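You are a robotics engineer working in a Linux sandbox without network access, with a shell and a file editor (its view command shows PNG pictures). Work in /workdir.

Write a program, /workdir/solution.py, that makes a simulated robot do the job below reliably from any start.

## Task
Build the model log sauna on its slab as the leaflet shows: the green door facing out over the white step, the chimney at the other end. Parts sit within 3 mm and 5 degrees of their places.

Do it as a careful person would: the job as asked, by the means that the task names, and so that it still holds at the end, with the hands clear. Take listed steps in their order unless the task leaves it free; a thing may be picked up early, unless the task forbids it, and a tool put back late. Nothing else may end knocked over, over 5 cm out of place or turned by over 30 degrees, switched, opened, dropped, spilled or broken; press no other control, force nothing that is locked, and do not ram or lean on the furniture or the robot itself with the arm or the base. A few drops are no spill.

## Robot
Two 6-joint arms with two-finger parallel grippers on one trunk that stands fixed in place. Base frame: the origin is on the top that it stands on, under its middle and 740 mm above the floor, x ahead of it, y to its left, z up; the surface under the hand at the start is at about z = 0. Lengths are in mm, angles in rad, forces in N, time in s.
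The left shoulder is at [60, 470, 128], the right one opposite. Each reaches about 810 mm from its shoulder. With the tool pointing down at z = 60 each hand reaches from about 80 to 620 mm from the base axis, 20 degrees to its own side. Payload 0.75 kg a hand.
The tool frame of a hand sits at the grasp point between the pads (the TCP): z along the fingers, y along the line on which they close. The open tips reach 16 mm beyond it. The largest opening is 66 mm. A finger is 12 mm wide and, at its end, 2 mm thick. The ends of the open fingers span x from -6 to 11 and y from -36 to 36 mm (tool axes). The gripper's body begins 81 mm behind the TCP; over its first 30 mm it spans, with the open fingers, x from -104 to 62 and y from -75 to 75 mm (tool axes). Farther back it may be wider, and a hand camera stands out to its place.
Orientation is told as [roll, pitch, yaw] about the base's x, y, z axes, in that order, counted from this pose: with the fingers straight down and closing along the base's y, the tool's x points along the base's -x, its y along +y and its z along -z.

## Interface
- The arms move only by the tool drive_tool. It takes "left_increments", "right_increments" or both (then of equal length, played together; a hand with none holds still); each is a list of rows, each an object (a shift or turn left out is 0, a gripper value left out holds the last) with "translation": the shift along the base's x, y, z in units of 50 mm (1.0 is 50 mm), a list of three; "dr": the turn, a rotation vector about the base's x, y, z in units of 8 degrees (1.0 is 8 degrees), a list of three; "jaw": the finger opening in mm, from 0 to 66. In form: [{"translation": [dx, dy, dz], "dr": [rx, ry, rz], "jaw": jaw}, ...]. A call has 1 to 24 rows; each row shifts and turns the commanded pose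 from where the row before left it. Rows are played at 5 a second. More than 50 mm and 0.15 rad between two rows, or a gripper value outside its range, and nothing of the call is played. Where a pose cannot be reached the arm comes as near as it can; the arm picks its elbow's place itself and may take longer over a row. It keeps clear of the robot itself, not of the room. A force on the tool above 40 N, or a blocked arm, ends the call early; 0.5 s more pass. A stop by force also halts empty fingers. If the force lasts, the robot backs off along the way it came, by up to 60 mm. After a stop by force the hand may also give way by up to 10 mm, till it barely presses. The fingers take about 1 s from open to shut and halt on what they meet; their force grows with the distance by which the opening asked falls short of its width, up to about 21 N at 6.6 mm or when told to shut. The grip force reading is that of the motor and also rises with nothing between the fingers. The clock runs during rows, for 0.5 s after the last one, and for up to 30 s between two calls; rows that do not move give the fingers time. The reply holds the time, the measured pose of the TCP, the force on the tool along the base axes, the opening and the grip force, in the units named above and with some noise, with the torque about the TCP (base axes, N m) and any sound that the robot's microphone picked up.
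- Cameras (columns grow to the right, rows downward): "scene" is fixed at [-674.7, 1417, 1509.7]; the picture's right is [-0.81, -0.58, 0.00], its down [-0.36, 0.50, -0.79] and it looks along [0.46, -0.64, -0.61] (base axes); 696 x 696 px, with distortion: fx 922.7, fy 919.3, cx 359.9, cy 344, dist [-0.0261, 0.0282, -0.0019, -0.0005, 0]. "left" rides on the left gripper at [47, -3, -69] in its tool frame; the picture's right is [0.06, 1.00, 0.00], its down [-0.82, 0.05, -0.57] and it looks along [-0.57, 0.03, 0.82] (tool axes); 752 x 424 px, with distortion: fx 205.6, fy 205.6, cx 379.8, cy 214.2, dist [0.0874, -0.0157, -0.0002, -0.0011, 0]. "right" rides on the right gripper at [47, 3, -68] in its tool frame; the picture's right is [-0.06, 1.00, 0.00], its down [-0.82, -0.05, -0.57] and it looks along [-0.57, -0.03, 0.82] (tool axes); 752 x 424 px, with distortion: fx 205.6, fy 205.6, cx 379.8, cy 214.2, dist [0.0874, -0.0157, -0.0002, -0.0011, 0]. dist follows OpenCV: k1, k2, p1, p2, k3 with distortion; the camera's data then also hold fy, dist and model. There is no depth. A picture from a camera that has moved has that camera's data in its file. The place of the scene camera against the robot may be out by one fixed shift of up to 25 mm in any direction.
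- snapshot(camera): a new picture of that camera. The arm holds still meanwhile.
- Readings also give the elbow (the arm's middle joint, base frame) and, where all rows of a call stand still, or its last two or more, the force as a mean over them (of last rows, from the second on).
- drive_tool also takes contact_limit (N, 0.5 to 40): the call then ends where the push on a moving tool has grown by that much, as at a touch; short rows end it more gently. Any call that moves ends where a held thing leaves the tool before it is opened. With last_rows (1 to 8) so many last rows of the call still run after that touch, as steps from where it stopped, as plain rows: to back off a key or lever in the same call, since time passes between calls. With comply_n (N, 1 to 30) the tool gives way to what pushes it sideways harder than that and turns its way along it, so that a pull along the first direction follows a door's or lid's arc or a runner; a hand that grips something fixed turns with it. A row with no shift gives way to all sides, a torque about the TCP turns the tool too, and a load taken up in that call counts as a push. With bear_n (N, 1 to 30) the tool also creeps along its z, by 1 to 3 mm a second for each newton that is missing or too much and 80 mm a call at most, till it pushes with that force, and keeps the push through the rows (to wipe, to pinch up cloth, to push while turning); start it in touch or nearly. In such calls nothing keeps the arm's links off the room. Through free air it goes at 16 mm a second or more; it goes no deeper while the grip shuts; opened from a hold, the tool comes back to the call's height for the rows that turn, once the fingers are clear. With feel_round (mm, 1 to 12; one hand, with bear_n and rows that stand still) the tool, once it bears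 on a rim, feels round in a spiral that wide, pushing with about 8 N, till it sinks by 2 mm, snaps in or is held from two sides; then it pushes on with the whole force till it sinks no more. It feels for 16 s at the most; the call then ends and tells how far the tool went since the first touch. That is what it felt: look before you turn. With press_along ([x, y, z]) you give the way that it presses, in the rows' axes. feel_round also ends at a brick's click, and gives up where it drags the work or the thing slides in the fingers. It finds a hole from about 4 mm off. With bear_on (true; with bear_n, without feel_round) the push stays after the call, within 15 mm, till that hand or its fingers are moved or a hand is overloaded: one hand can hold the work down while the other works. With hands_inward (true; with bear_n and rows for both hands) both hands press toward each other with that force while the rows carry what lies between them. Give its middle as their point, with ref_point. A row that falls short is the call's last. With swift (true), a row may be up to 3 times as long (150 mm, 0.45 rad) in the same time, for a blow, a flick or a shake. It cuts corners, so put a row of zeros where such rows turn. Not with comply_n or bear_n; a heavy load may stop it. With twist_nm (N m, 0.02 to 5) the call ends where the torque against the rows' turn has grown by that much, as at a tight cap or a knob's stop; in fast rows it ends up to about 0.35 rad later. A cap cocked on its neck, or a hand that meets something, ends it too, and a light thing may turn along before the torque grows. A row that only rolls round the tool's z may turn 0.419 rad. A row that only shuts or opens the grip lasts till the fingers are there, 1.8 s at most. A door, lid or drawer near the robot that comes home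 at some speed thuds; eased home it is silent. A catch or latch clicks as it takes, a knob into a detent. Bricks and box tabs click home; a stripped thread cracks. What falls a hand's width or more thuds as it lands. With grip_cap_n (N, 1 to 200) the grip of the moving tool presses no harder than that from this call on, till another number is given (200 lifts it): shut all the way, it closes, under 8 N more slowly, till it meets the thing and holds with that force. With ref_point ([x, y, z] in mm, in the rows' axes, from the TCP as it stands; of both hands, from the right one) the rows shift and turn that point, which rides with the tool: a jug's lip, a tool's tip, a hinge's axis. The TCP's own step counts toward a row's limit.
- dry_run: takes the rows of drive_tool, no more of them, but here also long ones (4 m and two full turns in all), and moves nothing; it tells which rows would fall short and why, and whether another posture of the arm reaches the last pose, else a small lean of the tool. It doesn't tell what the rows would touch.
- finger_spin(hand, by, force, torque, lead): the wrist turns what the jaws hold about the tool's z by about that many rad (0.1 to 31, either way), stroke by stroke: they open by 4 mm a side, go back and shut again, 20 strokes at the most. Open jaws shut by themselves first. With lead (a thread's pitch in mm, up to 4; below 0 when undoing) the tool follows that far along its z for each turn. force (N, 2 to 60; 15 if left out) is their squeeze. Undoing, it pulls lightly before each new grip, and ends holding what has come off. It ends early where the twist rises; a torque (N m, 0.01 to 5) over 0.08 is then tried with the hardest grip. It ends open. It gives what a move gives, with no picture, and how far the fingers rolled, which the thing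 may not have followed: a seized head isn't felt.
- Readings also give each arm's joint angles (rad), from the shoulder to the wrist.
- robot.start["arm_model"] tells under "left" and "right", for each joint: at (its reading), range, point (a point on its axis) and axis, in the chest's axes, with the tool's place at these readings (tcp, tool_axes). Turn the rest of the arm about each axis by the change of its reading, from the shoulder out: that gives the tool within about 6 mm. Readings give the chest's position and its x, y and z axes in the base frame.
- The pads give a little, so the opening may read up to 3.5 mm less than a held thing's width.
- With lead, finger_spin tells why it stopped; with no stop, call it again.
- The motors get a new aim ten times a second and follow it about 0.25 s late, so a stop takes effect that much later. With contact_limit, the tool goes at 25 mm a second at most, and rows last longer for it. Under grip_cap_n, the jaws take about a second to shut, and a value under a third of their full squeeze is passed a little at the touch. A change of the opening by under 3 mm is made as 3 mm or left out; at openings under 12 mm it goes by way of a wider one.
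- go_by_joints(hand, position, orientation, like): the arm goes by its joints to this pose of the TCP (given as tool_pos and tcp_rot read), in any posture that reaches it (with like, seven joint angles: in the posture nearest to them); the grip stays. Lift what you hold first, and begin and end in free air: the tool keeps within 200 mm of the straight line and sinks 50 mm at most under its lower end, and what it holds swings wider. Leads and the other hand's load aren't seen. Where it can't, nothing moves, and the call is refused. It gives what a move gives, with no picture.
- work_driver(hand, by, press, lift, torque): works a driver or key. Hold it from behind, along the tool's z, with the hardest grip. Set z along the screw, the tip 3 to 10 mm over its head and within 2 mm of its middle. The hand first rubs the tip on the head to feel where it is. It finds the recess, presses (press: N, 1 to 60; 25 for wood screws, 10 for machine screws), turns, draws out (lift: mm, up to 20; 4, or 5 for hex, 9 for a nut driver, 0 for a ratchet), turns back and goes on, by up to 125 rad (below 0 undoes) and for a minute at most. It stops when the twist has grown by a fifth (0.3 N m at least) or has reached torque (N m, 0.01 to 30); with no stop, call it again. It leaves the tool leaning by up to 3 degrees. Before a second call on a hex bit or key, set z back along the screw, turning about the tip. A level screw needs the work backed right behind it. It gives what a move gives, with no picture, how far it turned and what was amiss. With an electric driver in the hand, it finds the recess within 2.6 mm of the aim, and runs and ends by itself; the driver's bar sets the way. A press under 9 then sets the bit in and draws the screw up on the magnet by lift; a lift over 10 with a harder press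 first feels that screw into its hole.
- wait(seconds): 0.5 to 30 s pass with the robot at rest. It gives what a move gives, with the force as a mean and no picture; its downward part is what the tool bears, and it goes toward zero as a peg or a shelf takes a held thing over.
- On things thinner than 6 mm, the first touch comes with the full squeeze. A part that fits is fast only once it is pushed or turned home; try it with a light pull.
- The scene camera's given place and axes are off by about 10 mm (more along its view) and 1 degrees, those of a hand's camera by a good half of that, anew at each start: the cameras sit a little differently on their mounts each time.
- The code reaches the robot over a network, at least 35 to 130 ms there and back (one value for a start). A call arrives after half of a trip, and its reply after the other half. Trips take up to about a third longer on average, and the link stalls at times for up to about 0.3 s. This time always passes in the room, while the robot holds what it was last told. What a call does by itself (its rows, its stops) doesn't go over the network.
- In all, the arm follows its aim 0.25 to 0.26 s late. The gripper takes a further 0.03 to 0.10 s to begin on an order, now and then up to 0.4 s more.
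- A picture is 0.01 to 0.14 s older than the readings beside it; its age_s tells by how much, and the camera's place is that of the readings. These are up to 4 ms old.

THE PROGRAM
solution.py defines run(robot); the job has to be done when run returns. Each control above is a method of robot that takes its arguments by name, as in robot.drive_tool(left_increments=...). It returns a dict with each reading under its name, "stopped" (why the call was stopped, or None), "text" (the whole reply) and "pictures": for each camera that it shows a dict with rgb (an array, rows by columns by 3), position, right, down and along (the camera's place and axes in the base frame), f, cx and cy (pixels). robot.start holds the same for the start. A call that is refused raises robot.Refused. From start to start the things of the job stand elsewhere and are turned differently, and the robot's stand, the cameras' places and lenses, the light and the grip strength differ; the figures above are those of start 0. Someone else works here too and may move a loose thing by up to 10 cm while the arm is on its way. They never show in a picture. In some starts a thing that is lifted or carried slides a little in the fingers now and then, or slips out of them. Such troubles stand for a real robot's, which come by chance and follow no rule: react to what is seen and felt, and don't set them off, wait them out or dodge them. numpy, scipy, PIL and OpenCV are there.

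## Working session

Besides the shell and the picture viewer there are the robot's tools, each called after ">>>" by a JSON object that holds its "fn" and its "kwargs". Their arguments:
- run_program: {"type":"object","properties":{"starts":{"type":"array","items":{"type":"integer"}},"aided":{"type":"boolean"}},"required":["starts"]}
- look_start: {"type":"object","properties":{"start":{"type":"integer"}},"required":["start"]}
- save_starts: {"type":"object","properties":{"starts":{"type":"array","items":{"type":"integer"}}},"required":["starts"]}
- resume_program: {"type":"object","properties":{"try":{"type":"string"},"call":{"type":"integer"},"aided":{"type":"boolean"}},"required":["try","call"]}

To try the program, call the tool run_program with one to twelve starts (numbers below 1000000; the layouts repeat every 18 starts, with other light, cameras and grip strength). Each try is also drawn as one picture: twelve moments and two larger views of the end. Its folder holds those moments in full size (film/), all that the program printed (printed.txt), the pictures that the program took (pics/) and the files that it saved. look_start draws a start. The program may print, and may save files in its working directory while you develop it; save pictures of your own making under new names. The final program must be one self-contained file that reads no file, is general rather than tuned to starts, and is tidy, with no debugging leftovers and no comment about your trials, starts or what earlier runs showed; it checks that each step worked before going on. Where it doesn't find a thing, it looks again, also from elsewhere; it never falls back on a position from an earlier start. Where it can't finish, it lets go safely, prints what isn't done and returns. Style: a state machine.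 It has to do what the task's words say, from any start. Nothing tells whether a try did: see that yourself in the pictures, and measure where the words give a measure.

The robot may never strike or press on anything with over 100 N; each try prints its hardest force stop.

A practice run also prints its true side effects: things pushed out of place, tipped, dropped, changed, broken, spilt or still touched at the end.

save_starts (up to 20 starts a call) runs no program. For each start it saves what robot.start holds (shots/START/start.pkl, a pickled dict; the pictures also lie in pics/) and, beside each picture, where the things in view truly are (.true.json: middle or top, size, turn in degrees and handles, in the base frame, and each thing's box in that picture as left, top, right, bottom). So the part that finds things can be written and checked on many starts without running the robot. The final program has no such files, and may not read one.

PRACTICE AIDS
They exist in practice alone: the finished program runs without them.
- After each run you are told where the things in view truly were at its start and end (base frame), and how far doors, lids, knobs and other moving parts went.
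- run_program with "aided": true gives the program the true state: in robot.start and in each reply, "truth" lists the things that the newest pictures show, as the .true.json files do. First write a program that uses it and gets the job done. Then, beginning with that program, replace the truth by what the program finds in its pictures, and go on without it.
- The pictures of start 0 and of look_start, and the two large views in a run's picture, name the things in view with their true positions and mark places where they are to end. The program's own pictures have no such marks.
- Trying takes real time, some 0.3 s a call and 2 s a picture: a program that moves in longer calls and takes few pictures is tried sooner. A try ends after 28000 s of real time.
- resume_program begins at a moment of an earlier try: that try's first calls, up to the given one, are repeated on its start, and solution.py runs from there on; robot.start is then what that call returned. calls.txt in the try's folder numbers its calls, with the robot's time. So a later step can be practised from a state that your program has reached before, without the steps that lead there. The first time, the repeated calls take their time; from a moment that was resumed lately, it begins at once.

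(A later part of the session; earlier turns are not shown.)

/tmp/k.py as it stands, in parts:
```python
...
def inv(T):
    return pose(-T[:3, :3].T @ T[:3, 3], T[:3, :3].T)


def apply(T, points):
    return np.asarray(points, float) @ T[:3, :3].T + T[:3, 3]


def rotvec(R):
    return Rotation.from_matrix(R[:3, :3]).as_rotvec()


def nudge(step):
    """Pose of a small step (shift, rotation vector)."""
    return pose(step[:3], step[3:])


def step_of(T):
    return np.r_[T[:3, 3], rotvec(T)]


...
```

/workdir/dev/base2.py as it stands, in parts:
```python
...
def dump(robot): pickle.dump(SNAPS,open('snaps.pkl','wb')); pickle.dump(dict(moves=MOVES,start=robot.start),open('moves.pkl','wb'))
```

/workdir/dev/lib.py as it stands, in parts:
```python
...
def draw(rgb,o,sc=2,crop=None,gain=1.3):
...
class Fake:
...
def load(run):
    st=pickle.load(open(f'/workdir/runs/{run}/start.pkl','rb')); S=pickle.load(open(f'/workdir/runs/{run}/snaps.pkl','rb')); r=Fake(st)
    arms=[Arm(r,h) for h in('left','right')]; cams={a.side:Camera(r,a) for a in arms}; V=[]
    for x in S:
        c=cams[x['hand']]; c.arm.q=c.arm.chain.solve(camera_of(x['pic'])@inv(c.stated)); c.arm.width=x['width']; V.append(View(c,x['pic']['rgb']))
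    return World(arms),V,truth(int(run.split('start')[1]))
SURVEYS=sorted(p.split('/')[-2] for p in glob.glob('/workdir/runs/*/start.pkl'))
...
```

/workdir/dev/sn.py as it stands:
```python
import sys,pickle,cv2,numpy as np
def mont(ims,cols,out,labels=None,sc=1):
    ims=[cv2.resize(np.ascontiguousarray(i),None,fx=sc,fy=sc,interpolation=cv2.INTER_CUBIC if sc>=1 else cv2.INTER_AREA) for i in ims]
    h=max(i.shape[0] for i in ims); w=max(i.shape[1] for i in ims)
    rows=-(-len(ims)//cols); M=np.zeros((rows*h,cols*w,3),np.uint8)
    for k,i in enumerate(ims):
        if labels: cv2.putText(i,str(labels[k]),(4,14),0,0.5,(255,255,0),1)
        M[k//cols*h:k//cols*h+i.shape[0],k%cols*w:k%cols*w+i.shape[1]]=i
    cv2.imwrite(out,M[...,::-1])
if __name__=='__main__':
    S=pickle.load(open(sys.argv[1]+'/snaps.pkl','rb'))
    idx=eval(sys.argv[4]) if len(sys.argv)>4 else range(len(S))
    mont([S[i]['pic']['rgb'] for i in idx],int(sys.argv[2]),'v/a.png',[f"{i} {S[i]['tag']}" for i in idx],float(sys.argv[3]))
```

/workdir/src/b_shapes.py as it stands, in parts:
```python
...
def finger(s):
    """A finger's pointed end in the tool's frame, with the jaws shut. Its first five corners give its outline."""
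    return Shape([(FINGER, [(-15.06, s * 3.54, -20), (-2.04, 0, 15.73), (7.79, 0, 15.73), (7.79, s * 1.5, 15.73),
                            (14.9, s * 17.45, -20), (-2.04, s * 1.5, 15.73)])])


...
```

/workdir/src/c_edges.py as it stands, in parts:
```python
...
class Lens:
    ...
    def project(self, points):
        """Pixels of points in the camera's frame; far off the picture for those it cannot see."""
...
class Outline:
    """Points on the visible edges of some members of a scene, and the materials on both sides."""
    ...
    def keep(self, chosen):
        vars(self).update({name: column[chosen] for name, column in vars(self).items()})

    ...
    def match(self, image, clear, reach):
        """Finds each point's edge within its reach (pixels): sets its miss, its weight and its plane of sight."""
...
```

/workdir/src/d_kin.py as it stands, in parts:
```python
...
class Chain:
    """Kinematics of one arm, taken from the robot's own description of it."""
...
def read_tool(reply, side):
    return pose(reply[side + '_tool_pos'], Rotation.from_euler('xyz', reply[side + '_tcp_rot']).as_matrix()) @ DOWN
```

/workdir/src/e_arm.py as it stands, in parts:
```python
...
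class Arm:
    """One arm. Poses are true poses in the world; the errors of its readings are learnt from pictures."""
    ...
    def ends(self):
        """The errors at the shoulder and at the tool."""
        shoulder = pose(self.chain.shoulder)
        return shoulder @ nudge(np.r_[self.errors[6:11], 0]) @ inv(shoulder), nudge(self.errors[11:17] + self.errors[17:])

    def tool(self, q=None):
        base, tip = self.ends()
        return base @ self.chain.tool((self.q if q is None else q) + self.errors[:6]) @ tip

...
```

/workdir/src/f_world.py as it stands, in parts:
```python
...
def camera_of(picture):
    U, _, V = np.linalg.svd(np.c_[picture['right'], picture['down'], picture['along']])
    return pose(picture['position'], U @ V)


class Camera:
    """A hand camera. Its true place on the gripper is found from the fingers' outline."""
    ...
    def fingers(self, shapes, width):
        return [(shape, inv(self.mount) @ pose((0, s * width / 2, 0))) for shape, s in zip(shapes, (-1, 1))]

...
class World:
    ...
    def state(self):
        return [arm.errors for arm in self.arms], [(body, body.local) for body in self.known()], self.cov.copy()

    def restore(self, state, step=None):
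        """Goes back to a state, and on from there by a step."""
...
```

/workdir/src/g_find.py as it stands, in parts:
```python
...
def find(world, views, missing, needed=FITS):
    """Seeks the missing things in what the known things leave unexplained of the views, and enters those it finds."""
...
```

```bash
cd /workdir; export OMP_NUM_THREADS=1 OPENBLAS_NUM_THREADS=1; grep -E 'try leaf' v/o1.txt | head -6;  grep -E 'try leaf' v/o2.txt | head -6; cat > dev/f7.py <<'E'
exec(open('dev/lib.py').read())
W,V,B=load(sys.argv[1]); find(W,V[:1],[W.slab],.8); ims=[];L=[]
for v in V:
    st=W.state(); t=W.fit(v,[W.slab],40)[W.slab]; ims.append(draw(v.rgb,W.outline,1)); L.append(f'{len(L)} {t.score:.2f} {t.seen:.0f} {t.sums[:3,0]/t.sums[:3,1]}')
    if t.score<.7: W.restore(st)
for a in W.arms: print(np.degrees(a.errors[:6]),a.errors[6:9],a.errors[11:14])
mont([ims[i] for i in eval(sys.argv[2])],3,'v/a.png',[L[i] for i in eval(sys.argv[2])],.85); print(*L,sep='\n')
E
python3 dev/f7.py 011_start45 "[0,1,2,4,10,11,12,13,14,16,17,18]" 2>&1 | grep -v -i warn
```

```text
  try leaflet [652.5  95. ] 0.0 0.68 [0.62 0.54 0.45  nan 0.76]
  try leaflet [ 635. -175.] -10.0 0.59 [0.61 0.18 0.5   nan 0.44]
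  try leaflet [ 612.5 -347.5] -5.0 0.47 [0.36 0.08 0.17  nan 0.29]
  try leaflet [652.5 265. ] 0.0 0.36 [0.74 0.08 0.4   nan 0.52]
  try leaflet [ 710. -295.] 85.0 0.51 [0.15 0.19 0.18  nan 0.29]
  try leaflet [ 542.5 -280. ] 85.0 0.5 [0.21 0.08 0.12  nan 0.15]
  try leaflet [650.   67.5] 0.0 0.57 [0.86 0.66 0.68  nan 0.84]
  try leaflet [ 577.5 -312.5] 65.0 0.5 [0.08 0.1  0.03  nan 0.21]
  try leaflet [ 557.5 -387.5] -70.0 0.36 [0.11 0.13 0.1   nan 0.16]
  try leaflet [ 650. -240.] 0.0 0.34 [0.39 0.07 0.34  nan 0.27]
  try leaflet [650.   12.5] 0.0 0.57 [0.67 0.05 0.26  nan 0.43]
  try leaflet [ 645.  -447.5] 5.0 0.45 [0.38 0.09 0.21  nan 0.27]
  st=W.state(); t=W.fit(v,[W.slab],40)[W.slab]; ims.append(draw(v.rgb,W.outline,1)); L.append(f'{len(L)} {t.score:.2f} {t.seen:.0f} {t.sums[:3,0]/t.sums[:3,1]}')
[ 2.22 -0.07 -0.32 -5.37 -2.8  -0.83] [-7.24  4.12  0.16] [ 1.47 -0.01 -0.12]
[-0.7  -0.46 -0.54  1.83  0.74  0.87] [ 6.93 -1.92  1.81] [-0.19 -0.03 -0.73]
0 0.98 201 [0.98 1.   0.98]
1 0.95 211 [0.95 0.99 0.95]
2 0.95 243 [0.91 1.   0.96]
3 0.88 152 [0.89 0.98 0.84]
4 0.15 26 [0.   0.48 0.16]
5 0.00 0 [nan nan nan]
6 0.96 155 [0.98 0.96 0.95]
7 0.86 97 [0.89 0.87 0.85]
8 0.89 144 [0.86 0.95 0.89]
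9 0.89 82 [0.97 0.84 0.89]
10 0.97 194 [0.98 0.98 0.97]
11 0.28 278 [0.09 0.83 0.34]
12 0.02 313 [0.06 0.01 0.04]
13 0.89 96 [0.92 0.89 0.9 ]
14 0.94 24 [1.   0.92 0.93]
15 0.00 0 [nan nan nan]
16 0.72 156 [0.91 0.66 0.76]
17 0.41 93 [0.29 0.8  0.57]
18 0.32 134 [0.23 0.54 0.36]
19 0.75 97 [0.88 0.67 0.72]
```

View /workdir/v/a.png

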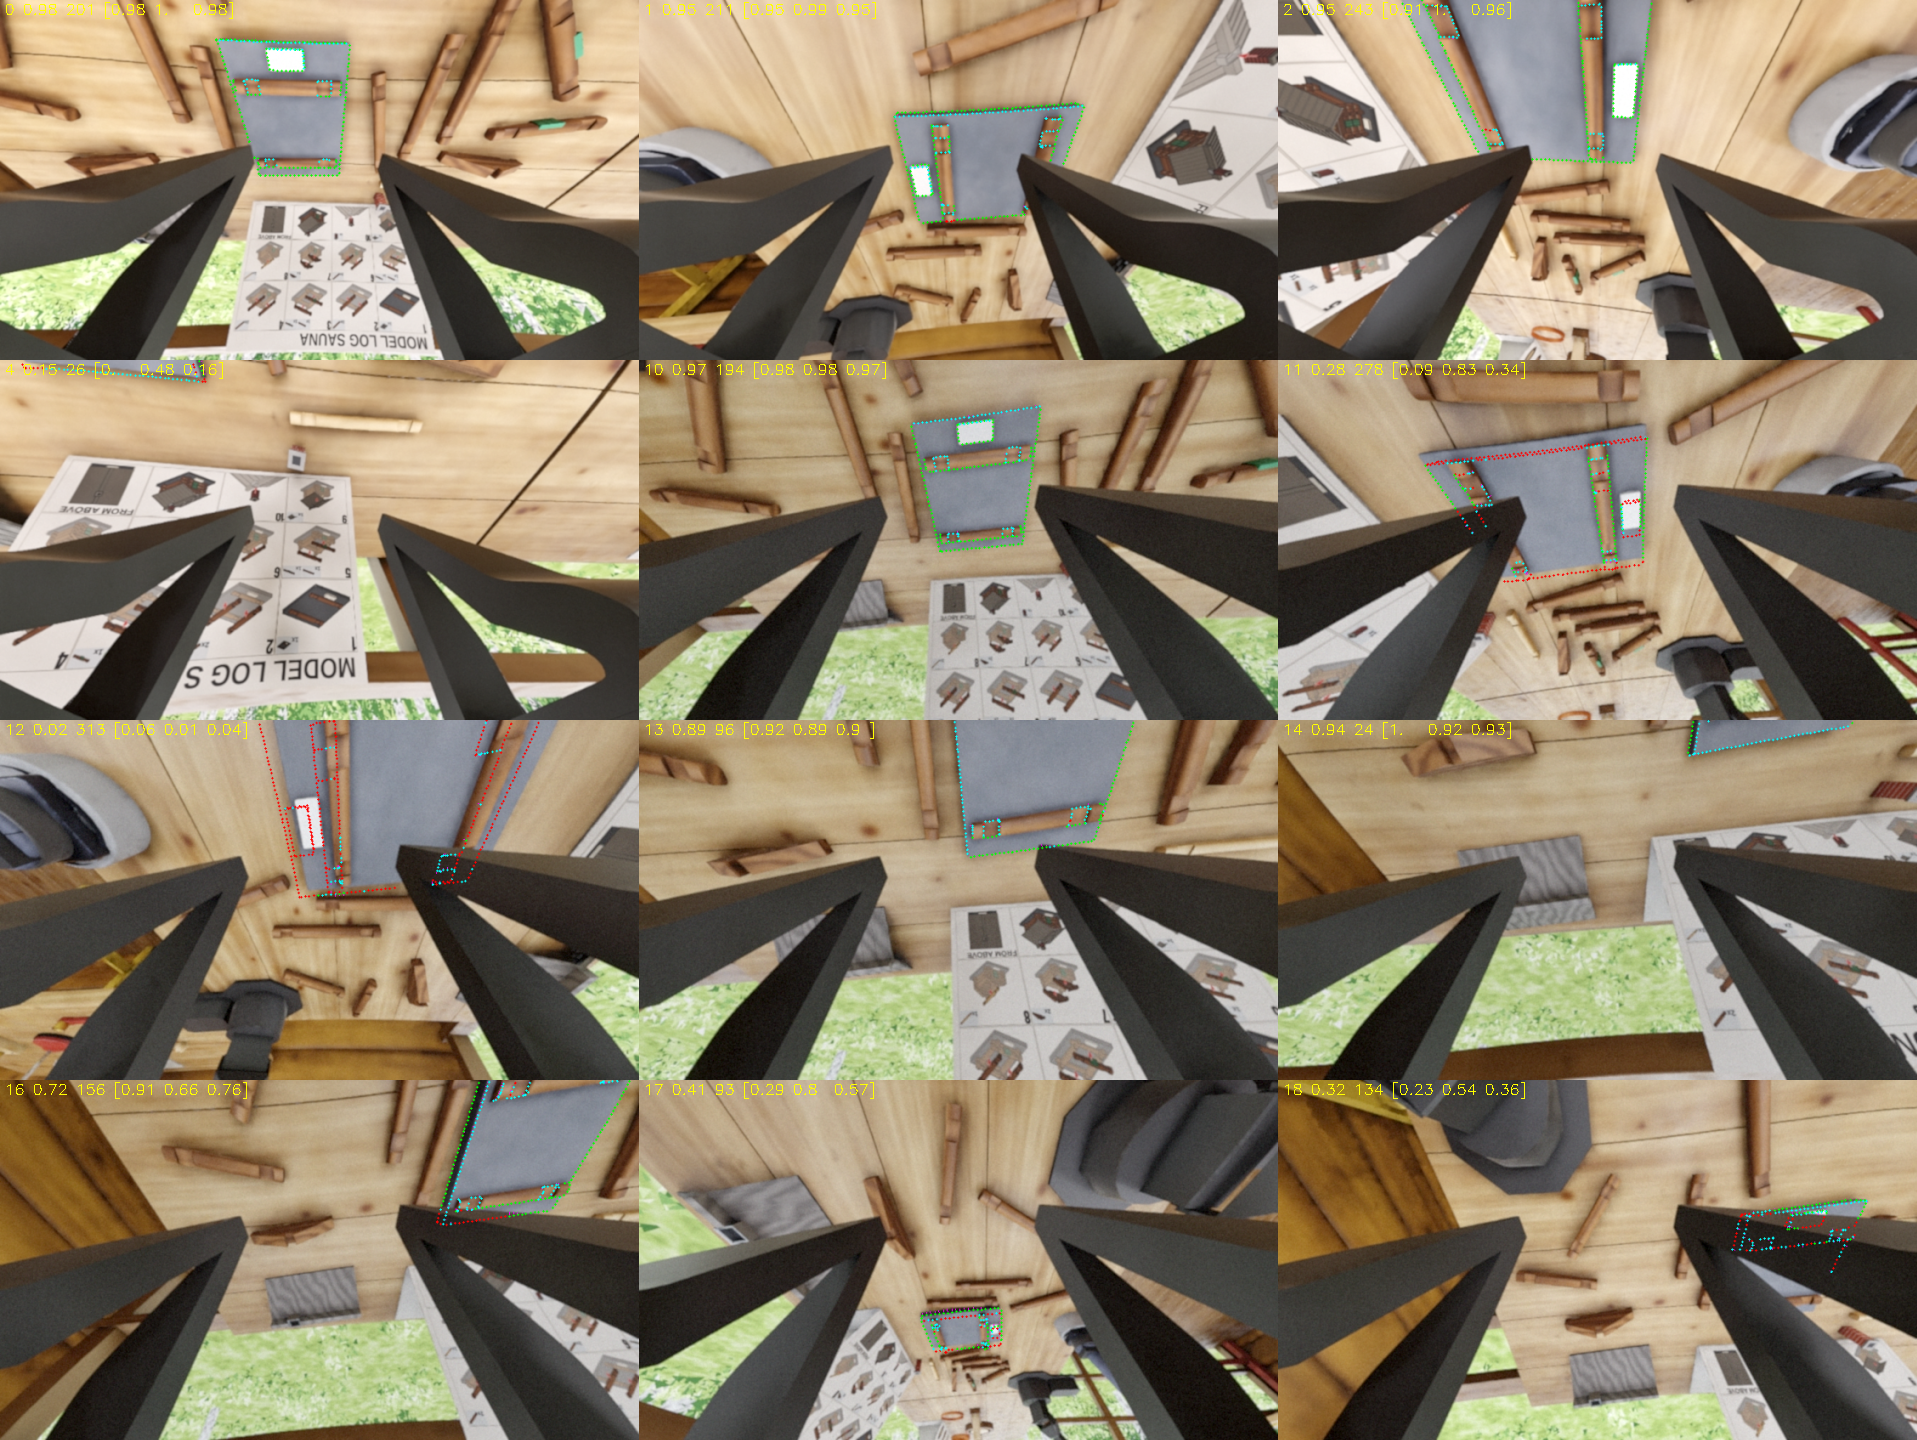

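>>> {"fn": "save_starts", "kwargs": {"starts": [100,101,102,103,104,105,106,107,108,109,110,111,112,113,114,115,116,117,118,45]}}

```text
shots/100: start.pkl, pics/000_scene.true.json, pics/000_right.true.json, pics/000_left.true.json
shots/101: start.pkl, pics/000_scene.true.json, pics/000_right.true.json, pics/000_left.true.json
shots/102: start.pkl, pics/000_scene.true.json, pics/000_right.true.json, pics/000_left.true.json
shots/103: start.pkl, pics/000_scene.true.json, pics/000_right.true.json, pics/000_left.true.json
shots/104: start.pkl, pics/000_scene.true.json, pics/000_right.true.json, pics/000_left.true.json
shots/105: start.pkl, pics/000_scene.true.json, pics/000_right.true.json, pics/000_left.true.json
shots/106: start.pkl, pics/000_scene.true.json, pics/000_right.true.json, pics/000_left.true.json
shots/107: start.pkl, pics/000_scene.true.json, pics/000_right.true.json, pics/000_left.true.json
shots/108: start.pkl, pics/000_scene.true.json, pics/000_right.true.json, pics/000_left.true.json
shots/109: start.pkl, pics/000_scene.true.json, pics/000_right.true.json, pics/000_left.true.json
shots/110: start.pkl, pics/000_scene.true.json, pics/000_right.true.json, pics/000_left.true.json
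shots/111: start.pkl, pics/000_scene.true.json, pics/000_right.true.json, pics/000_left.true.json
shots/112: start.pkl, pics/000_scene.true.json, pics/000_right.true.json, pics/000_left.true.json
shots/113: start.pkl, pics/000_scene.true.json, pics/000_right.true.json, pics/000_left.true.json
shots/114: start.pkl, pics/000_scene.true.json, pics/000_right.true.json, pics/000_left.true.json
shots/115: start.pkl, pics/000_scene.true.json, pics/000_right.true.json, pics/000_left.true.json
shots/116: start.pkl, pics/000_scene.true.json, pics/000_right.true.json, pics/000_left.true.json
shots/117: start.pkl, pics/000_scene.true.json, pics/000_right.true.json, pics/000_left.true.json
shots/118: start.pkl, pics/000_scene.true.json, pics/000_right.true.json, pics/000_left.true.json
shots/45: start.pkl, pics/000_scene.true.json, pics/000_right.true.json, pics/000_left.true.json
```

```bash
cd /workdir; export OMP_NUM_THREADS=1 OPENBLAS_NUM_THREADS=1; cat > dev/m1.py <<'E'
exec(open('dev/lib.py').read())
def fscore(c,rgb,w):
    shapes=[finger(-1),finger(1)]; ev=np.ones(c.lens.size[::-1],np.float32)
    o=Outline(c.lens,ev,c.fingers(shapes,w),[0,1],3); ends=np.sort([shapes[k].ends[e] for k,e in zip(o.member,o.edge)])
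    o.keep((ends[:,1]-ends[:,0]==1)&np.isin(ends[:,0],(0,1,3))&(o.local[:,2]>-17)); o.match(rgb.astype(np.float32)+12,ev,3); return (o.weight*(abs(o.miss)<1.5)).sum()/o.worth.sum(),o
R=[]
for f in sorted(glob.glob('shots/*/start.pkl'))+sorted(glob.glob('runs/*/start.pkl')):
    st=pickle.load(open(f,'rb')); r=Fake(st)
    for h in('left','right'):
        t=time.time(); a=Arm(r,h); c=Camera(r,a); s,o=fscore(c,st['pictures'][h]['rgb'],a.width); d=step_of(inv(c.stated)@c.mount)*np.r_[1,1,1,57,57,57]
        R.append((s,f.split('/')[1]+h,d,draw(st['pictures'][h]['rgb'],o,1,(100,80,650,380))))
R.sort(key=lambda r:r[0]); print(time.time()-t,np.array([r[0] for r in R]))
for r in R[:9]: print(r[1],round(r[0],2),r[2])
D=np.array([r[2] for r in R[6:]]); print(D.mean(0),D.std(0),abs(D).max(0))
mont([r[3] for r in R[:9]],3,'v/a.png',[r[1] for r in R[:9]])
E
python3 dev/m1.py
```

```text
0.1672680377960205 [0.14 0.14 0.18 0.22 0.28 0.29 0.31 0.34 0.35 0.37 0.39 0.4  0.43 0.43 0.43 0.43 0.44 0.44 0.47 0.49 0.53 0.55 0.56 0.57 0.57 0.59 0.59 0.59 0.59 0.6  0.61 0.61 0.61 0.62 0.62 0.62 0.62 0.64 0.64
 0.64 0.67 0.67 0.68 0.69 0.69 0.7  0.7  0.7  0.71 0.72 0.73 0.73 0.73 0.73 0.74 0.74 0.74 0.74 0.76 0.76 0.76 0.76 0.76 0.77 0.78 0.78 0.79 0.79 0.79 0.79 0.8  0.82 0.82 0.83 0.83 0.84 0.85 0.85
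 0.85 0.86 0.86 0.87 0.87 0.89 0.89 0.89 0.9  0.9  0.92 0.96 0.96 0.97]
45right 0.14 [ 3.43 -9.12 23.63  0.05  0.1   0.03]
011_start45right 0.14 [ 3.43 -9.12 23.63  0.05  0.1   0.03]
107right 0.18 [-2.65 -1.25 -2.35  0.   -0.06 -0.02]
112right 0.22 [ 2.34  1.26  8.32 -0.   -0.01  0.26]
010_start28right 0.28 [-2.29 -2.58 10.22 -0.04 -0.06 -0.03]
2left 0.29 [ 0.76  5.75 -9.39 -0.07  0.04 -0.2 ]
103left 0.31 [ 2.43  3.63 -3.46 -0.08  0.02 -0.15]
115left 0.34 [ 2.28  3.06 10.09 -0.1   0.05  0.02]
9right 0.35 [-6.18  1.27 -0.38 -0.01 -0.19 -0.07]
[-0.25 -0.23  1.16 -0.   -0.01 -0.09] [3.36 2.63 7.54 0.08 0.08 0.25] [ 8.78  7.82 20.01  0.2   0.27  0.7 ]
```

View /workdir/v/a.png

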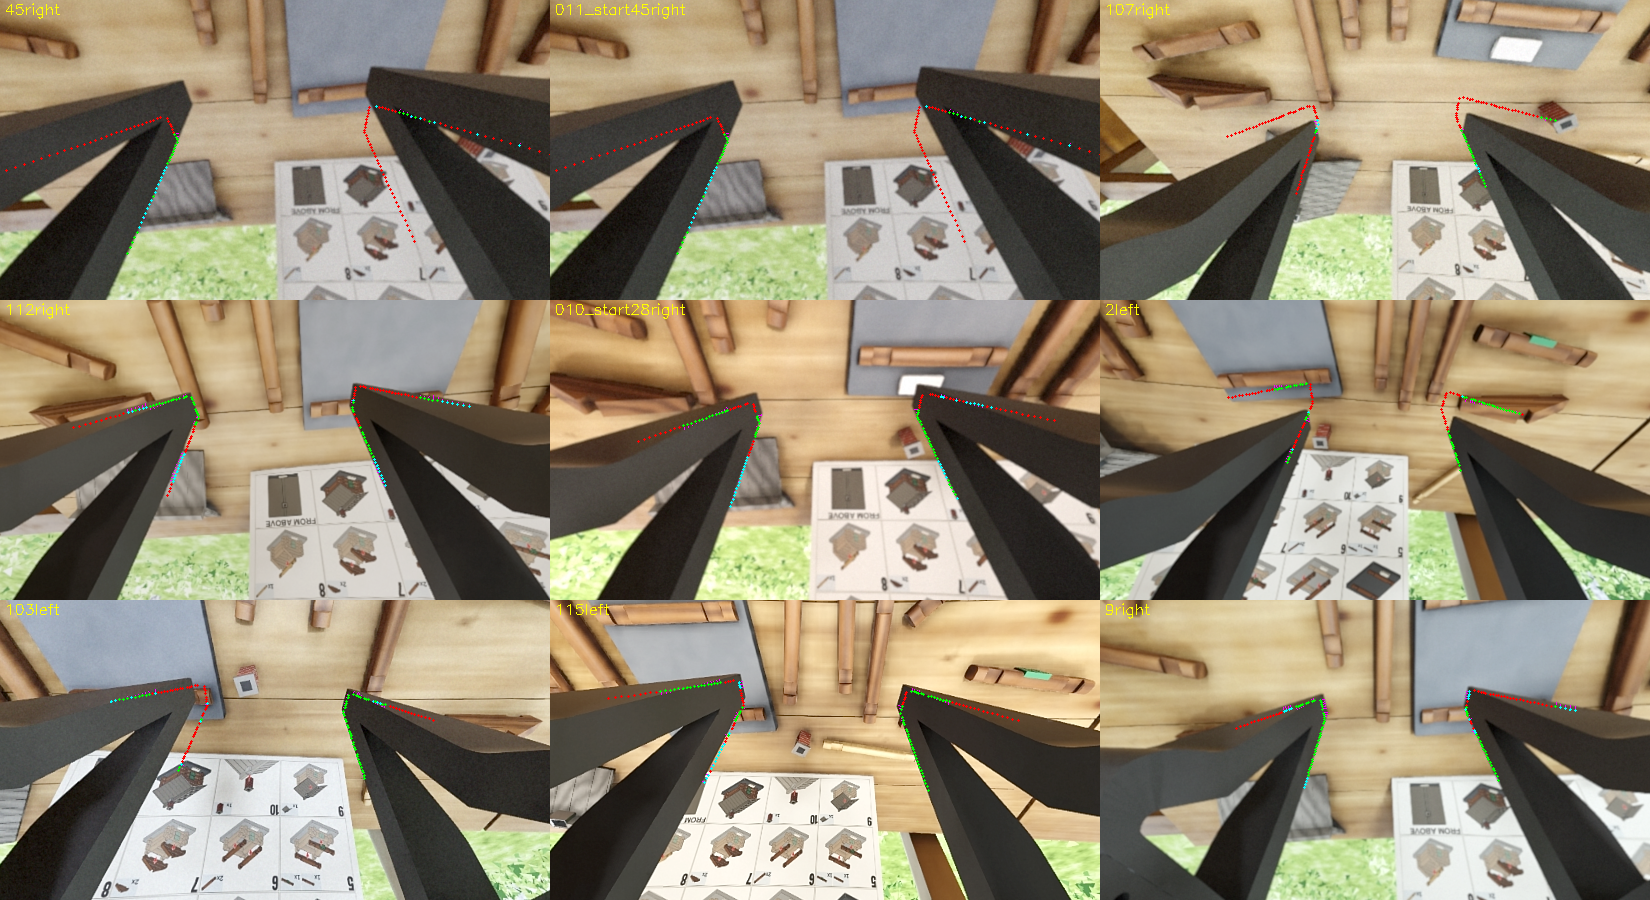

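```bash
cd /workdir; export OMP_NUM_THREADS=1 OPENBLAS_NUM_THREADS=1; cat > dev/m2.py <<'E'
exec(open('dev/lib.py').read())
ims=[];L=[];OUT=[]
for run in SURVEYS:
    st=pickle.load(open(f'runs/{run}/start.pkl','rb')); S=pickle.load(open(f'runs/{run}/snaps.pkl','rb'))
    for h in('left','right'):
        P=[x['pic']['rgb'] for x in S if x['hand']==h]; m=np.percentile(np.array(P),80,axis=0).astype(np.uint8); w=[x['width'] for x in S if x['hand']==h]
        p=st['pictures'][h]; stated=inv(read_tool(st,h))@camera_of(p); OUT.append((run+h,m,np.mean(w),stated,Lens(p)))
        print(run,h,np.mean(w).round(2),np.std(w).round(2),stated[:3,3],np.degrees(rotvec(stated)),p['f'],p['fy'],p['cx'],p['cy'])
        ims.append(m[100:330,150:600]); L.append(run+h)
pickle.dump(OUT,open('dev/fing.pkl','wb'))
mont(ims,4,'v/a.png',L)
E
python3 dev/m2.py; cat dev/fing.py | head -50
```

```text
008_start31 left 66.1 0.0 [ 46.34  -2.61 -68.72] [-28.07 -26.45  83.68] 205.6 205.6 379.8 214.2
008_start31 right 66.1 0.0 [ 47.41   2.57 -68.59] [-26.94 -28.53  90.26] 205.6 205.6 379.8 214.2
009_start24 left 66.0 0.0 [ 47.71  -3.29 -68.49] [-28.01 -26.58  83.6 ] 205.6 205.6 379.8 214.2
009_start24 right 66.0 0.0 [ 46.84   2.86 -68.61] [-26.84 -28.65  90.18] 205.6 205.6 379.8 214.2
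010_start20 left 66.0 0.0 [ 46.25  -2.96 -68.42] [-28.04 -26.4   83.59] 205.6 205.6 379.8 214.2
010_start20 right 66.0 0.0 [ 47.34   2.89 -68.7 ] [-26.9  -28.44  90.17] 205.6 205.6 379.8 214.2
010_start28 left 66.0 0.0 [ 46.35  -2.54 -68.51] [-28.09 -26.44  83.7 ] 205.6 205.6 379.8 214.2
010_start28 right 66.0 0.0 [ 46.97   2.45 -68.64] [-26.96 -28.65  90.19] 205.6 205.6 379.8 214.2
011_start37 left 65.9 0.0 [ 46.99  -1.92 -68.59] [-28.05 -26.4   83.56] 205.6 205.6 379.8 214.2
011_start37 right 65.9 0.0 [ 47.04   2.62 -68.9 ] [-26.8  -28.45  90.15] 205.6 205.6 379.8 214.2
011_start44 left 66.0 0.0 [ 46.62  -2.09 -68.55] [-27.95 -26.33  83.75] 205.6 205.6 379.8 214.2
011_start44 right 66.0 0.0 [ 47.13   2.81 -68.61] [-26.74 -28.45  90.35] 205.6 205.6 379.8 214.2
011_start45 left 66.0 0.0 [ 47.76  -3.5  -68.6 ] [-28.22 -26.41  83.66] 205.6 205.6 379.8 214.2
011_start45 right 66.0 0.0 [ 46.83   2.77 -68.95] [-26.99 -28.43  90.29] 205.6 205.6 379.8 214.2
011_start53 left 66.0 0.0 [ 47.85  -2.9  -68.7 ] [-28.01 -26.47  83.61] 205.6 205.6 379.8 214.2
011_start53 right 66.0 0.0 [ 46.65   2.76 -68.81] [-26.81 -28.52  90.21] 205.6 205.6 379.8 214.2
exec(open('dev/lib.py').read())
views=[]
for s in (0,3,10):
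  S=pickle.load(open(f'runs/006_start{s}/snaps.pkl','rb'))
  for x in S:
    if x['tag']=='jaw': h=x['hand']; views.append(((s,h),x['pic'],x['read'][h+'_gripper_width']))
NOM={}
for s in range(18):
  d=pickle.load(open(f'shots/{s}/start.pkl','rb'))
  for h in('left','right'):
    views.append(((s,h),d['pictures'][h],d[h+'_gripper_width'])); NOM[(s,h)]=inv(read_tool(d,h))@cam_pose(d['pictures'][h])
lens=Lens(views[0][1]); clear=np.ones((424,752),np.float32)
FD=dict(z1=-20.,x0=6.,x1=17.,x0b=6.,x1b=17.,t0=1.,t1=20.,i1=2.,tz=16.,i0=0.)
def finger_pieces(d,s=1):
    return [(FINGER,[(d['x0'],s*d['i0'],d['tz']),(-d['x0b'],s*d['i0'],d['tz']),(-d['x1b'],s*d['i1'],d['z1']),(d['x0'],s*d['t0'],d['tz']),(d['x1'],s*d['t1'],d['z1']),(-d['x0b'],s*d['t0'],d['tz'])])]
keys=list(NOM); M={k:NOM[k].copy() for k in keys}
free=['x0','x0b','x1','x1b','t0','t1','i1','tz','i0']
FD0=dict(FD)
for it,reach in enumerate([25,25,20,12,8,5,4,3,3,3]):
    sh={s:Shape(finger_pieces(FD,s)) for s in(-1,1)}
    n=6*len(keys)+len(free); H=np.zeros((n,n)); g=np.zeros(n); res=[]; ims=[]
    for key,p,w in views:
        Ts=[inv(M[key])@pose((0,s*w/2,0)) for s in(-1,1)]
        o=Outline(lens,clear,[(sh[-1],Ts[0]),(sh[1],Ts[1])],[0,1],3)
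        e=np.array([sorted(sh[2*m-1].ends[k]) for m,k in zip(o.member,o.edge)])
        o.keep(np.array([tuple(x) in((0,1),(1,2),(3,4)) for x in e])&(o.local[:,2]>-17))
        o.match(prep(p),clear,reach)
        X=apply(M[key],o.point); N=o.sight@M[key][:3,:3].T
        r=(o.sight*o.point).sum(1)
        J=np.zeros((len(r),n)); i=6*keys.index(key)
        J[:,i:i+6]=-np.c_[o.sight,np.cross(o.point,o.sight)]
        for a,nm in enumerate(free):
            d2=dict(FD); d2[nm]+=1
            for m in(0,1):
                s=2*m-1; dP=np.array(finger_pieces(d2,s)[0][1])-sh[s].points; sel=o.member==m; en=sh[s].ends[o.edge[sel]]
                dX=dP[en[:,0]]*(1-o.share[sel,None])+dP[en[:,1]]*o.share[sel,None]
                J[sel,6*len(keys)+a]=(dX*N[sel]).sum(1)
        wt=o.weight/(1+(r/(reach/4))**2)
        H+=J.T@(J*wt[:,None]); g+=J.T@(wt*r); res.append(r[o.weight>.5])
        if it==9 and len(ims)<40: ims.append(draw(p['rgb'],o,2,(180,140,580,300),2))
    for k,key in enumerate(keys):
        W=np.r_[[1/3.]*3,[1/0.006]*3]**2*3; H[6*k:6*k+6,6*k:6*k+6]+=np.diag(W); g[6*k:6*k+6]+=W*step_of(inv(NOM[key])@M[key])
    for a,nm in enumerate(free):
        W=(1e4 if it<4 and nm in('x0','x0b','t0','tz','i0') else 0.01); H[6*len(keys)+a,6*len(keys)+a]+=W; g[6*len(keys)+a]+=W*(FD[nm]-FD0[nm])
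    dx=-np.linalg.solve(H,g)
    for k,key in enumerate(keys): M[key]=M[key]@nudge(dx[6*k:6*k+6])
    for a,nm in enumerate(free): FD[nm]+=dx[6*len(keys)+a]
    if FD['t0']<FD['i0']+.05: FD['t0']=FD['i0']+.05
    print(reach,np.median(abs(np.concatenate(res))).round(2),{k:round(float(v),2) for k,v in FD.items()})
E=np.array([step_of(M[k]@inv(NOM[k])) for k in keys]); E2=np.array([step_of(inv(NOM[k])@M[k]) for k in keys])
```

View /workdir/v/a.png

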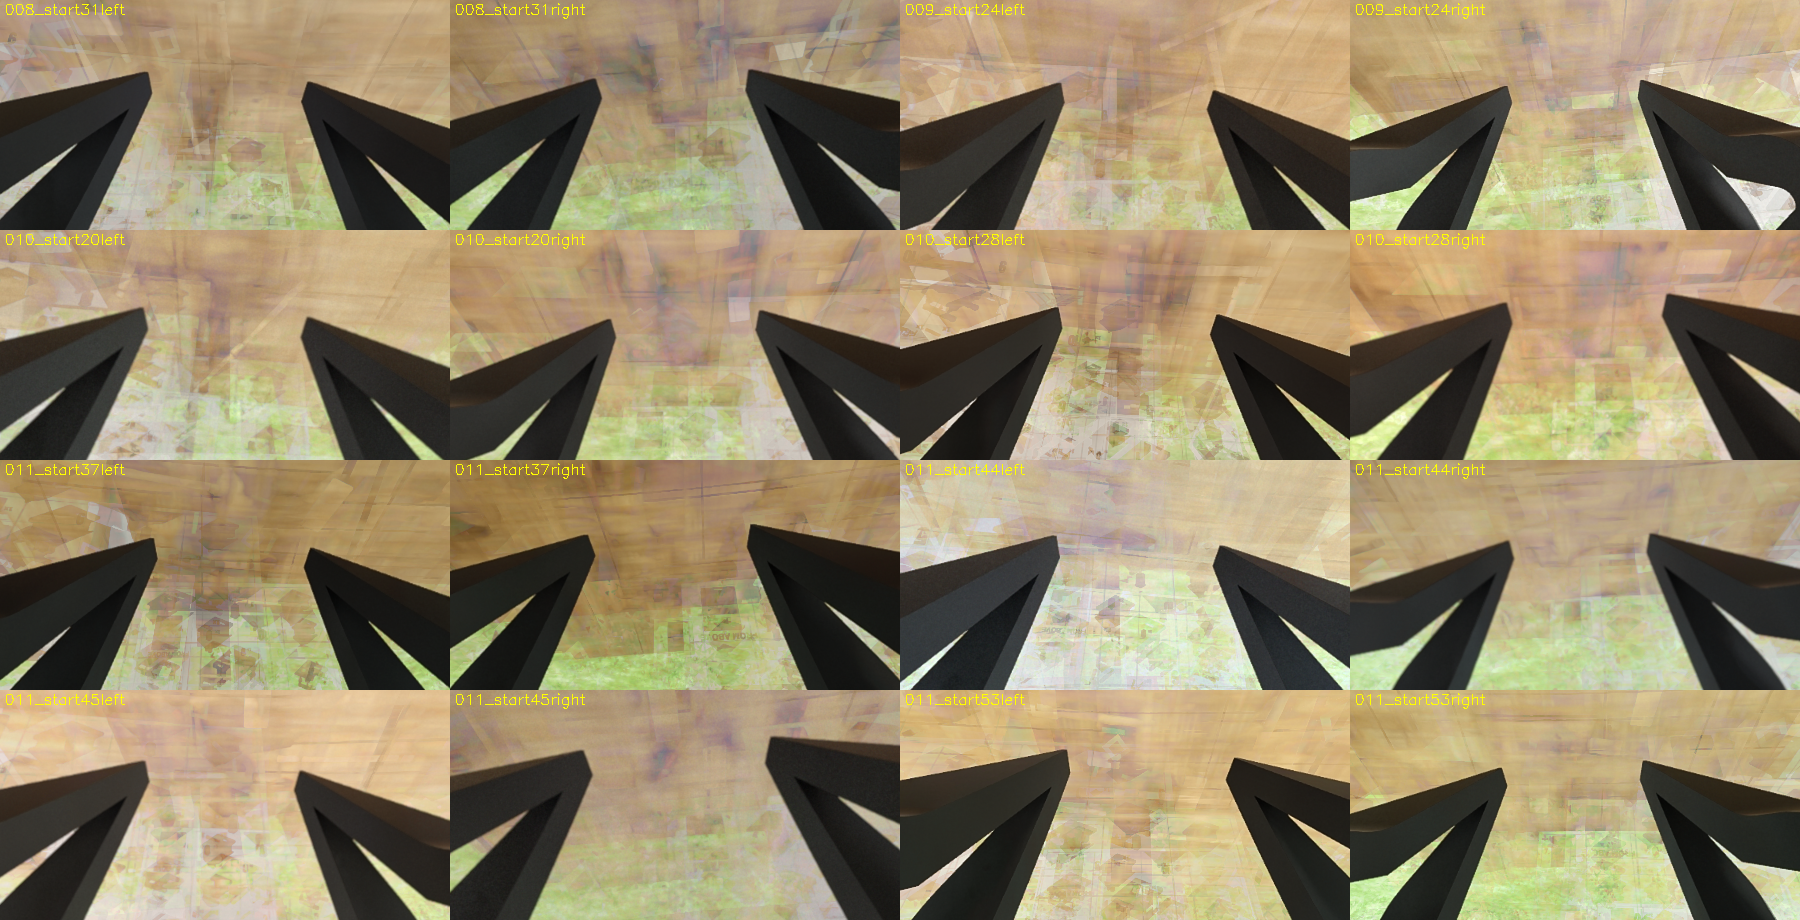

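```bash
cd /workdir; export OMP_NUM_THREADS=1 OPENBLAS_NUM_THREADS=1; cat > dev/m3.py <<'E'
exec(open('dev/lib.py').read())
for run in SURVEYS[-2:]:
    st=pickle.load(open(f'runs/{run}/start.pkl','rb')); S=pickle.load(open(f'runs/{run}/snaps.pkl','rb'))
    for h in('left','right'):
        ch=Chain(st,h); stated=inv(read_tool(st,h))@camera_of(st['pictures'][h]); D=np.array([step_of(inv(stated)@inv(ch.tool(x['q']))@camera_of(x['pic'])) for x in S if x['hand']==h])*np.r_[1,1,1,57,57,57]; print(D.mean(0),D.std(0))
from scipy.optimize import least_squares
F=pickle.load(open('dev/fing.pkl','rb')); ims=[]; E=[]
# silhouette points: upper edge, tip edge, lower edge of each finger
def corners(d): return np.array([(-d[0],d[1],-20),(-2.04+d[2],0,15.73),(7.79+d[3],0,15.73),(7.79+d[3],d[4],15.73),(d[5],d[6],-20)])
d0=np.array([15.06,3.54,0,0,1.5,14.9,17.45])
def pts(d,w,lo):
    C=corners(d); out=[]
    for s in(-1,1):
        c=C*(1,s,1)+(0,s*w/2,0); out+=[c[1]+(c[0]-c[1])*np.linspace(.08,lo,12)[:,None],c[1]+(c[2]-c[1])*np.linspace(.2,.8,6)[:,None],c[3]+(c[4]-c[3])*np.linspace(.08,lo,12)[:,None]]
    return np.vstack(out)
from scipy.ndimage import distance_transform_edt as edt
SD=[]
for name,m,w,stated,lens in F:
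    g=cv2.resize(m[...,0].astype(np.float32),None,fx=4,fy=4,interpolation=cv2.INTER_CUBIC); lo,hi=np.percentile(g,[15,70]); dark=g<(lo+hi)/2+4
    SD.append(((edt(~dark)-edt(dark))/4).astype(np.float32))
def res(k,x,d,lo): name,m,w,stated,lens=F[k]; return sample2(SD[k],(lens.project(apply(inv(stated@nudge(x)),pts(d,w,lo)))+.5)*4-.5)
from scipy.ndimage import map_coordinates
def sample2(im,p): return map_coordinates(im,[p[:,1],p[:,0]],order=1,mode='nearest').astype(float)
for lo in(.9,.5):
  X=[]
  for k in range(len(F)):
    G=[(a,b,c,0,0,0) for a in range(-9,10,3) for b in range(-9,10,3) for c in range(-20,21,5)]; X.append(min(G,key=lambda x:abs(res(k,np.array(x,float),d0,lo)).clip(0,8).sum()))
  def f(p): return np.r_[np.concatenate([np.r_[res(k,p[7+6*k:13+6*k],p[:7],lo),p[7+6*k:13+6*k]/np.r_[3.5,3.5,7,.008,.008,.008]] for k in range(len(F))]),(p[:7]-d0)*.3]
  r=least_squares(f,np.r_[d0,np.ravel(X)],loss='soft_l1',diff_step=None,x_scale=np.r_[np.ones(7),np.tile([1,1,1,.01,.01,.01],len(F))],max_nfev=25); X=r.x[7:].reshape(-1,6); d=r.x[:7]
  print(lo,d); R=np.array([res(k,X[k],d,lo) for k in range(len(F))]); print(np.c_[X*np.r_[1,1,1,57,57,57],R.std(1)]); print(X.mean(0)*np.r_[1,1,1,57,57,57]); print(R.mean(0).reshape(2,-1))
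for k,(name,m,w,stated,lens) in enumerate(F):
    im=cv2.resize(m,None,fx=2,fy=2,interpolation=cv2.INTER_CUBIC)
    for p in lens.project(apply(inv(stated@nudge(X[k])),pts(d,w,.95))): cv2.circle(im,(int(p[0]*2+1),int(p[1]*2+1)),1,(255,0,0),-1)
    ims.append(im[240:600,340:1160])
mont(ims[::2][:3]+ims[1::2][3:],2,'v/a.png')
E
python3 dev/m3.py
```

```text
[ 0.24  0.31  0.12  0.05 -0.05 -0.03] [0.36 0.35 0.27 0.07 0.06 0.04]
[ 0.18 -0.28  0.05 -0.03 -0.06 -0.06] [0.15 0.14 0.1  0.06 0.05 0.06]
[-0.09  0.14  0.12  0.01  0.07  0.03] [0.36 0.36 0.32 0.03 0.05 0.03]
[ 0.09 -0.25 -0.18 -0.    0.06  0.01] [0.21 0.14 0.11 0.04 0.03 0.05]
0.9 [14.41  3.35  0.11  0.25  1.38 15.26 16.69]
[[  0.31  -1.5    4.55  -0.08   0.36  -0.24   0.2 ]
 [  3.6    1.42   1.71   0.01   0.01   0.05   0.18]
 [ -2.32  -3.83   1.29  -0.02  -0.02   0.19   0.2 ]
 [  2.62  -0.41 -11.76   0.31   0.35  -0.53   0.22]
 [  1.75  -3.82   6.61   0.1    0.18   0.05   0.19]
 [ -2.24  -2.73  -0.75   0.15  -0.03   0.02   0.18]
 [ -3.12  -2.96   3.98   0.03  -0.15   0.52   0.21]
 [ -2.34   2.54   5.23   0.1    0.12  -0.27   0.21]
 [ -2.19  -3.09   3.73   0.06   0.3   -0.17   0.19]
 [  5.08   1.66   7.04  -0.08  -0.34   0.31   0.25]
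 [ -4.2   -2.91   7.18  -0.05   0.26  -0.27   0.21]
 [  0.49   1.58  -5.76   0.13   0.08  -0.4    0.3 ]
 [  2.78   0.99   2.78   0.27   0.53  -0.24   0.2 ]
 [  1.2    4.16  17.49  -0.33  -0.23   0.51   0.23]
 [ -8.03   3.29   9.34  -0.54   0.08   0.46   0.23]
 [  3.56   1.63  -6.22  -0.25   0.13  -0.24   0.19]]
[-0.19 -0.25  2.9  -0.01  0.1  -0.02]
[[-0.11  0.07 -0.02  0.   -0.09 -0.03  0.04  0.09  0.06 -0.01  0.1   0.01 -0.06  0.    0.04  0.03  0.02  0.04 -0.04  0.05 -0.02 -0.02 -0.03  0.06 -0.07 -0.02 -0.03  0.04 -0.   -0.03]
 [-0.04 -0.08 -0.02 -0.09  0.04 -0.05  0.12 -0.06  0.13 -0.   -0.06 -0.01 -0.03 -0.02 -0.01  0.08  0.04  0.04 -0.03  0.03  0.01  0.01  0.06  0.06  0.04 -0.   -0.07 -0.03 -0.03 -0.05]]
0.5 [13.36  2.83  0.21  0.5   0.95 15.46 16.26]
[[  0.63  -0.93   4.49   0.39   0.18  -0.23   0.22]
 [  3.51   1.26   1.64  -0.01   0.05   0.04   0.17]
 [ -2.07  -3.76   1.4    0.09  -0.13   0.17   0.18]
 [  2.81  -0.82 -11.75   0.14   0.25  -0.49   0.21]
 [  1.83  -3.89   6.53   0.12   0.14   0.02   0.19]
 [ -2.36  -2.93  -0.84   0.05   0.02   0.03   0.17]
 [ -3.22  -3.11   3.9   -0.01  -0.09   0.47   0.19]
 [ -2.26   2.36   5.09   0.06   0.08  -0.27   0.19]
 [ -1.85  -2.89   3.63   0.24   0.12  -0.2    0.22]
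 [  4.81   1.77   7.01   0.09  -0.21   0.41   0.21]
 [ -3.94  -2.93   7.04  -0.05   0.12  -0.37   0.21]
 [  0.68   1.34  -5.81   0.06  -0.04  -0.36   0.25]
 [  3.46   0.62   2.76   0.1    0.15  -0.36   0.22]
 [  0.84   4.08  17.38  -0.28  -0.03   0.59   0.24]
 [ -7.83   3.29   9.26  -0.5   -0.03   0.41   0.21]
 [  3.62   1.9   -6.17  -0.01   0.09  -0.25   0.19]]
[-0.08 -0.29  2.85  0.03  0.04 -0.02]
[[-0.07  0.02  0.11 -0.01  0.02  0.03  0.02 -0.04 -0.05  0.02 -0.02 -0.02 -0.08  0.04  0.08  0.01 -0.01  0.02 -0.1  -0.03  0.09 -0.01  0.01  0.    0.01  0.04 -0.09 -0.07  0.1  -0.03]
 [ 0.01  0.03 -0.03 -0.02  0.05 -0.03 -0.07  0.01  0.09  0.02 -0.02  0.02 -0.05 -0.05 -0.02  0.08  0.04  0.01  0.04  0.01 -0.04  0.02  0.    0.02 -0.01  0.03  0.04 -0.09  0.   -0.01]]
```

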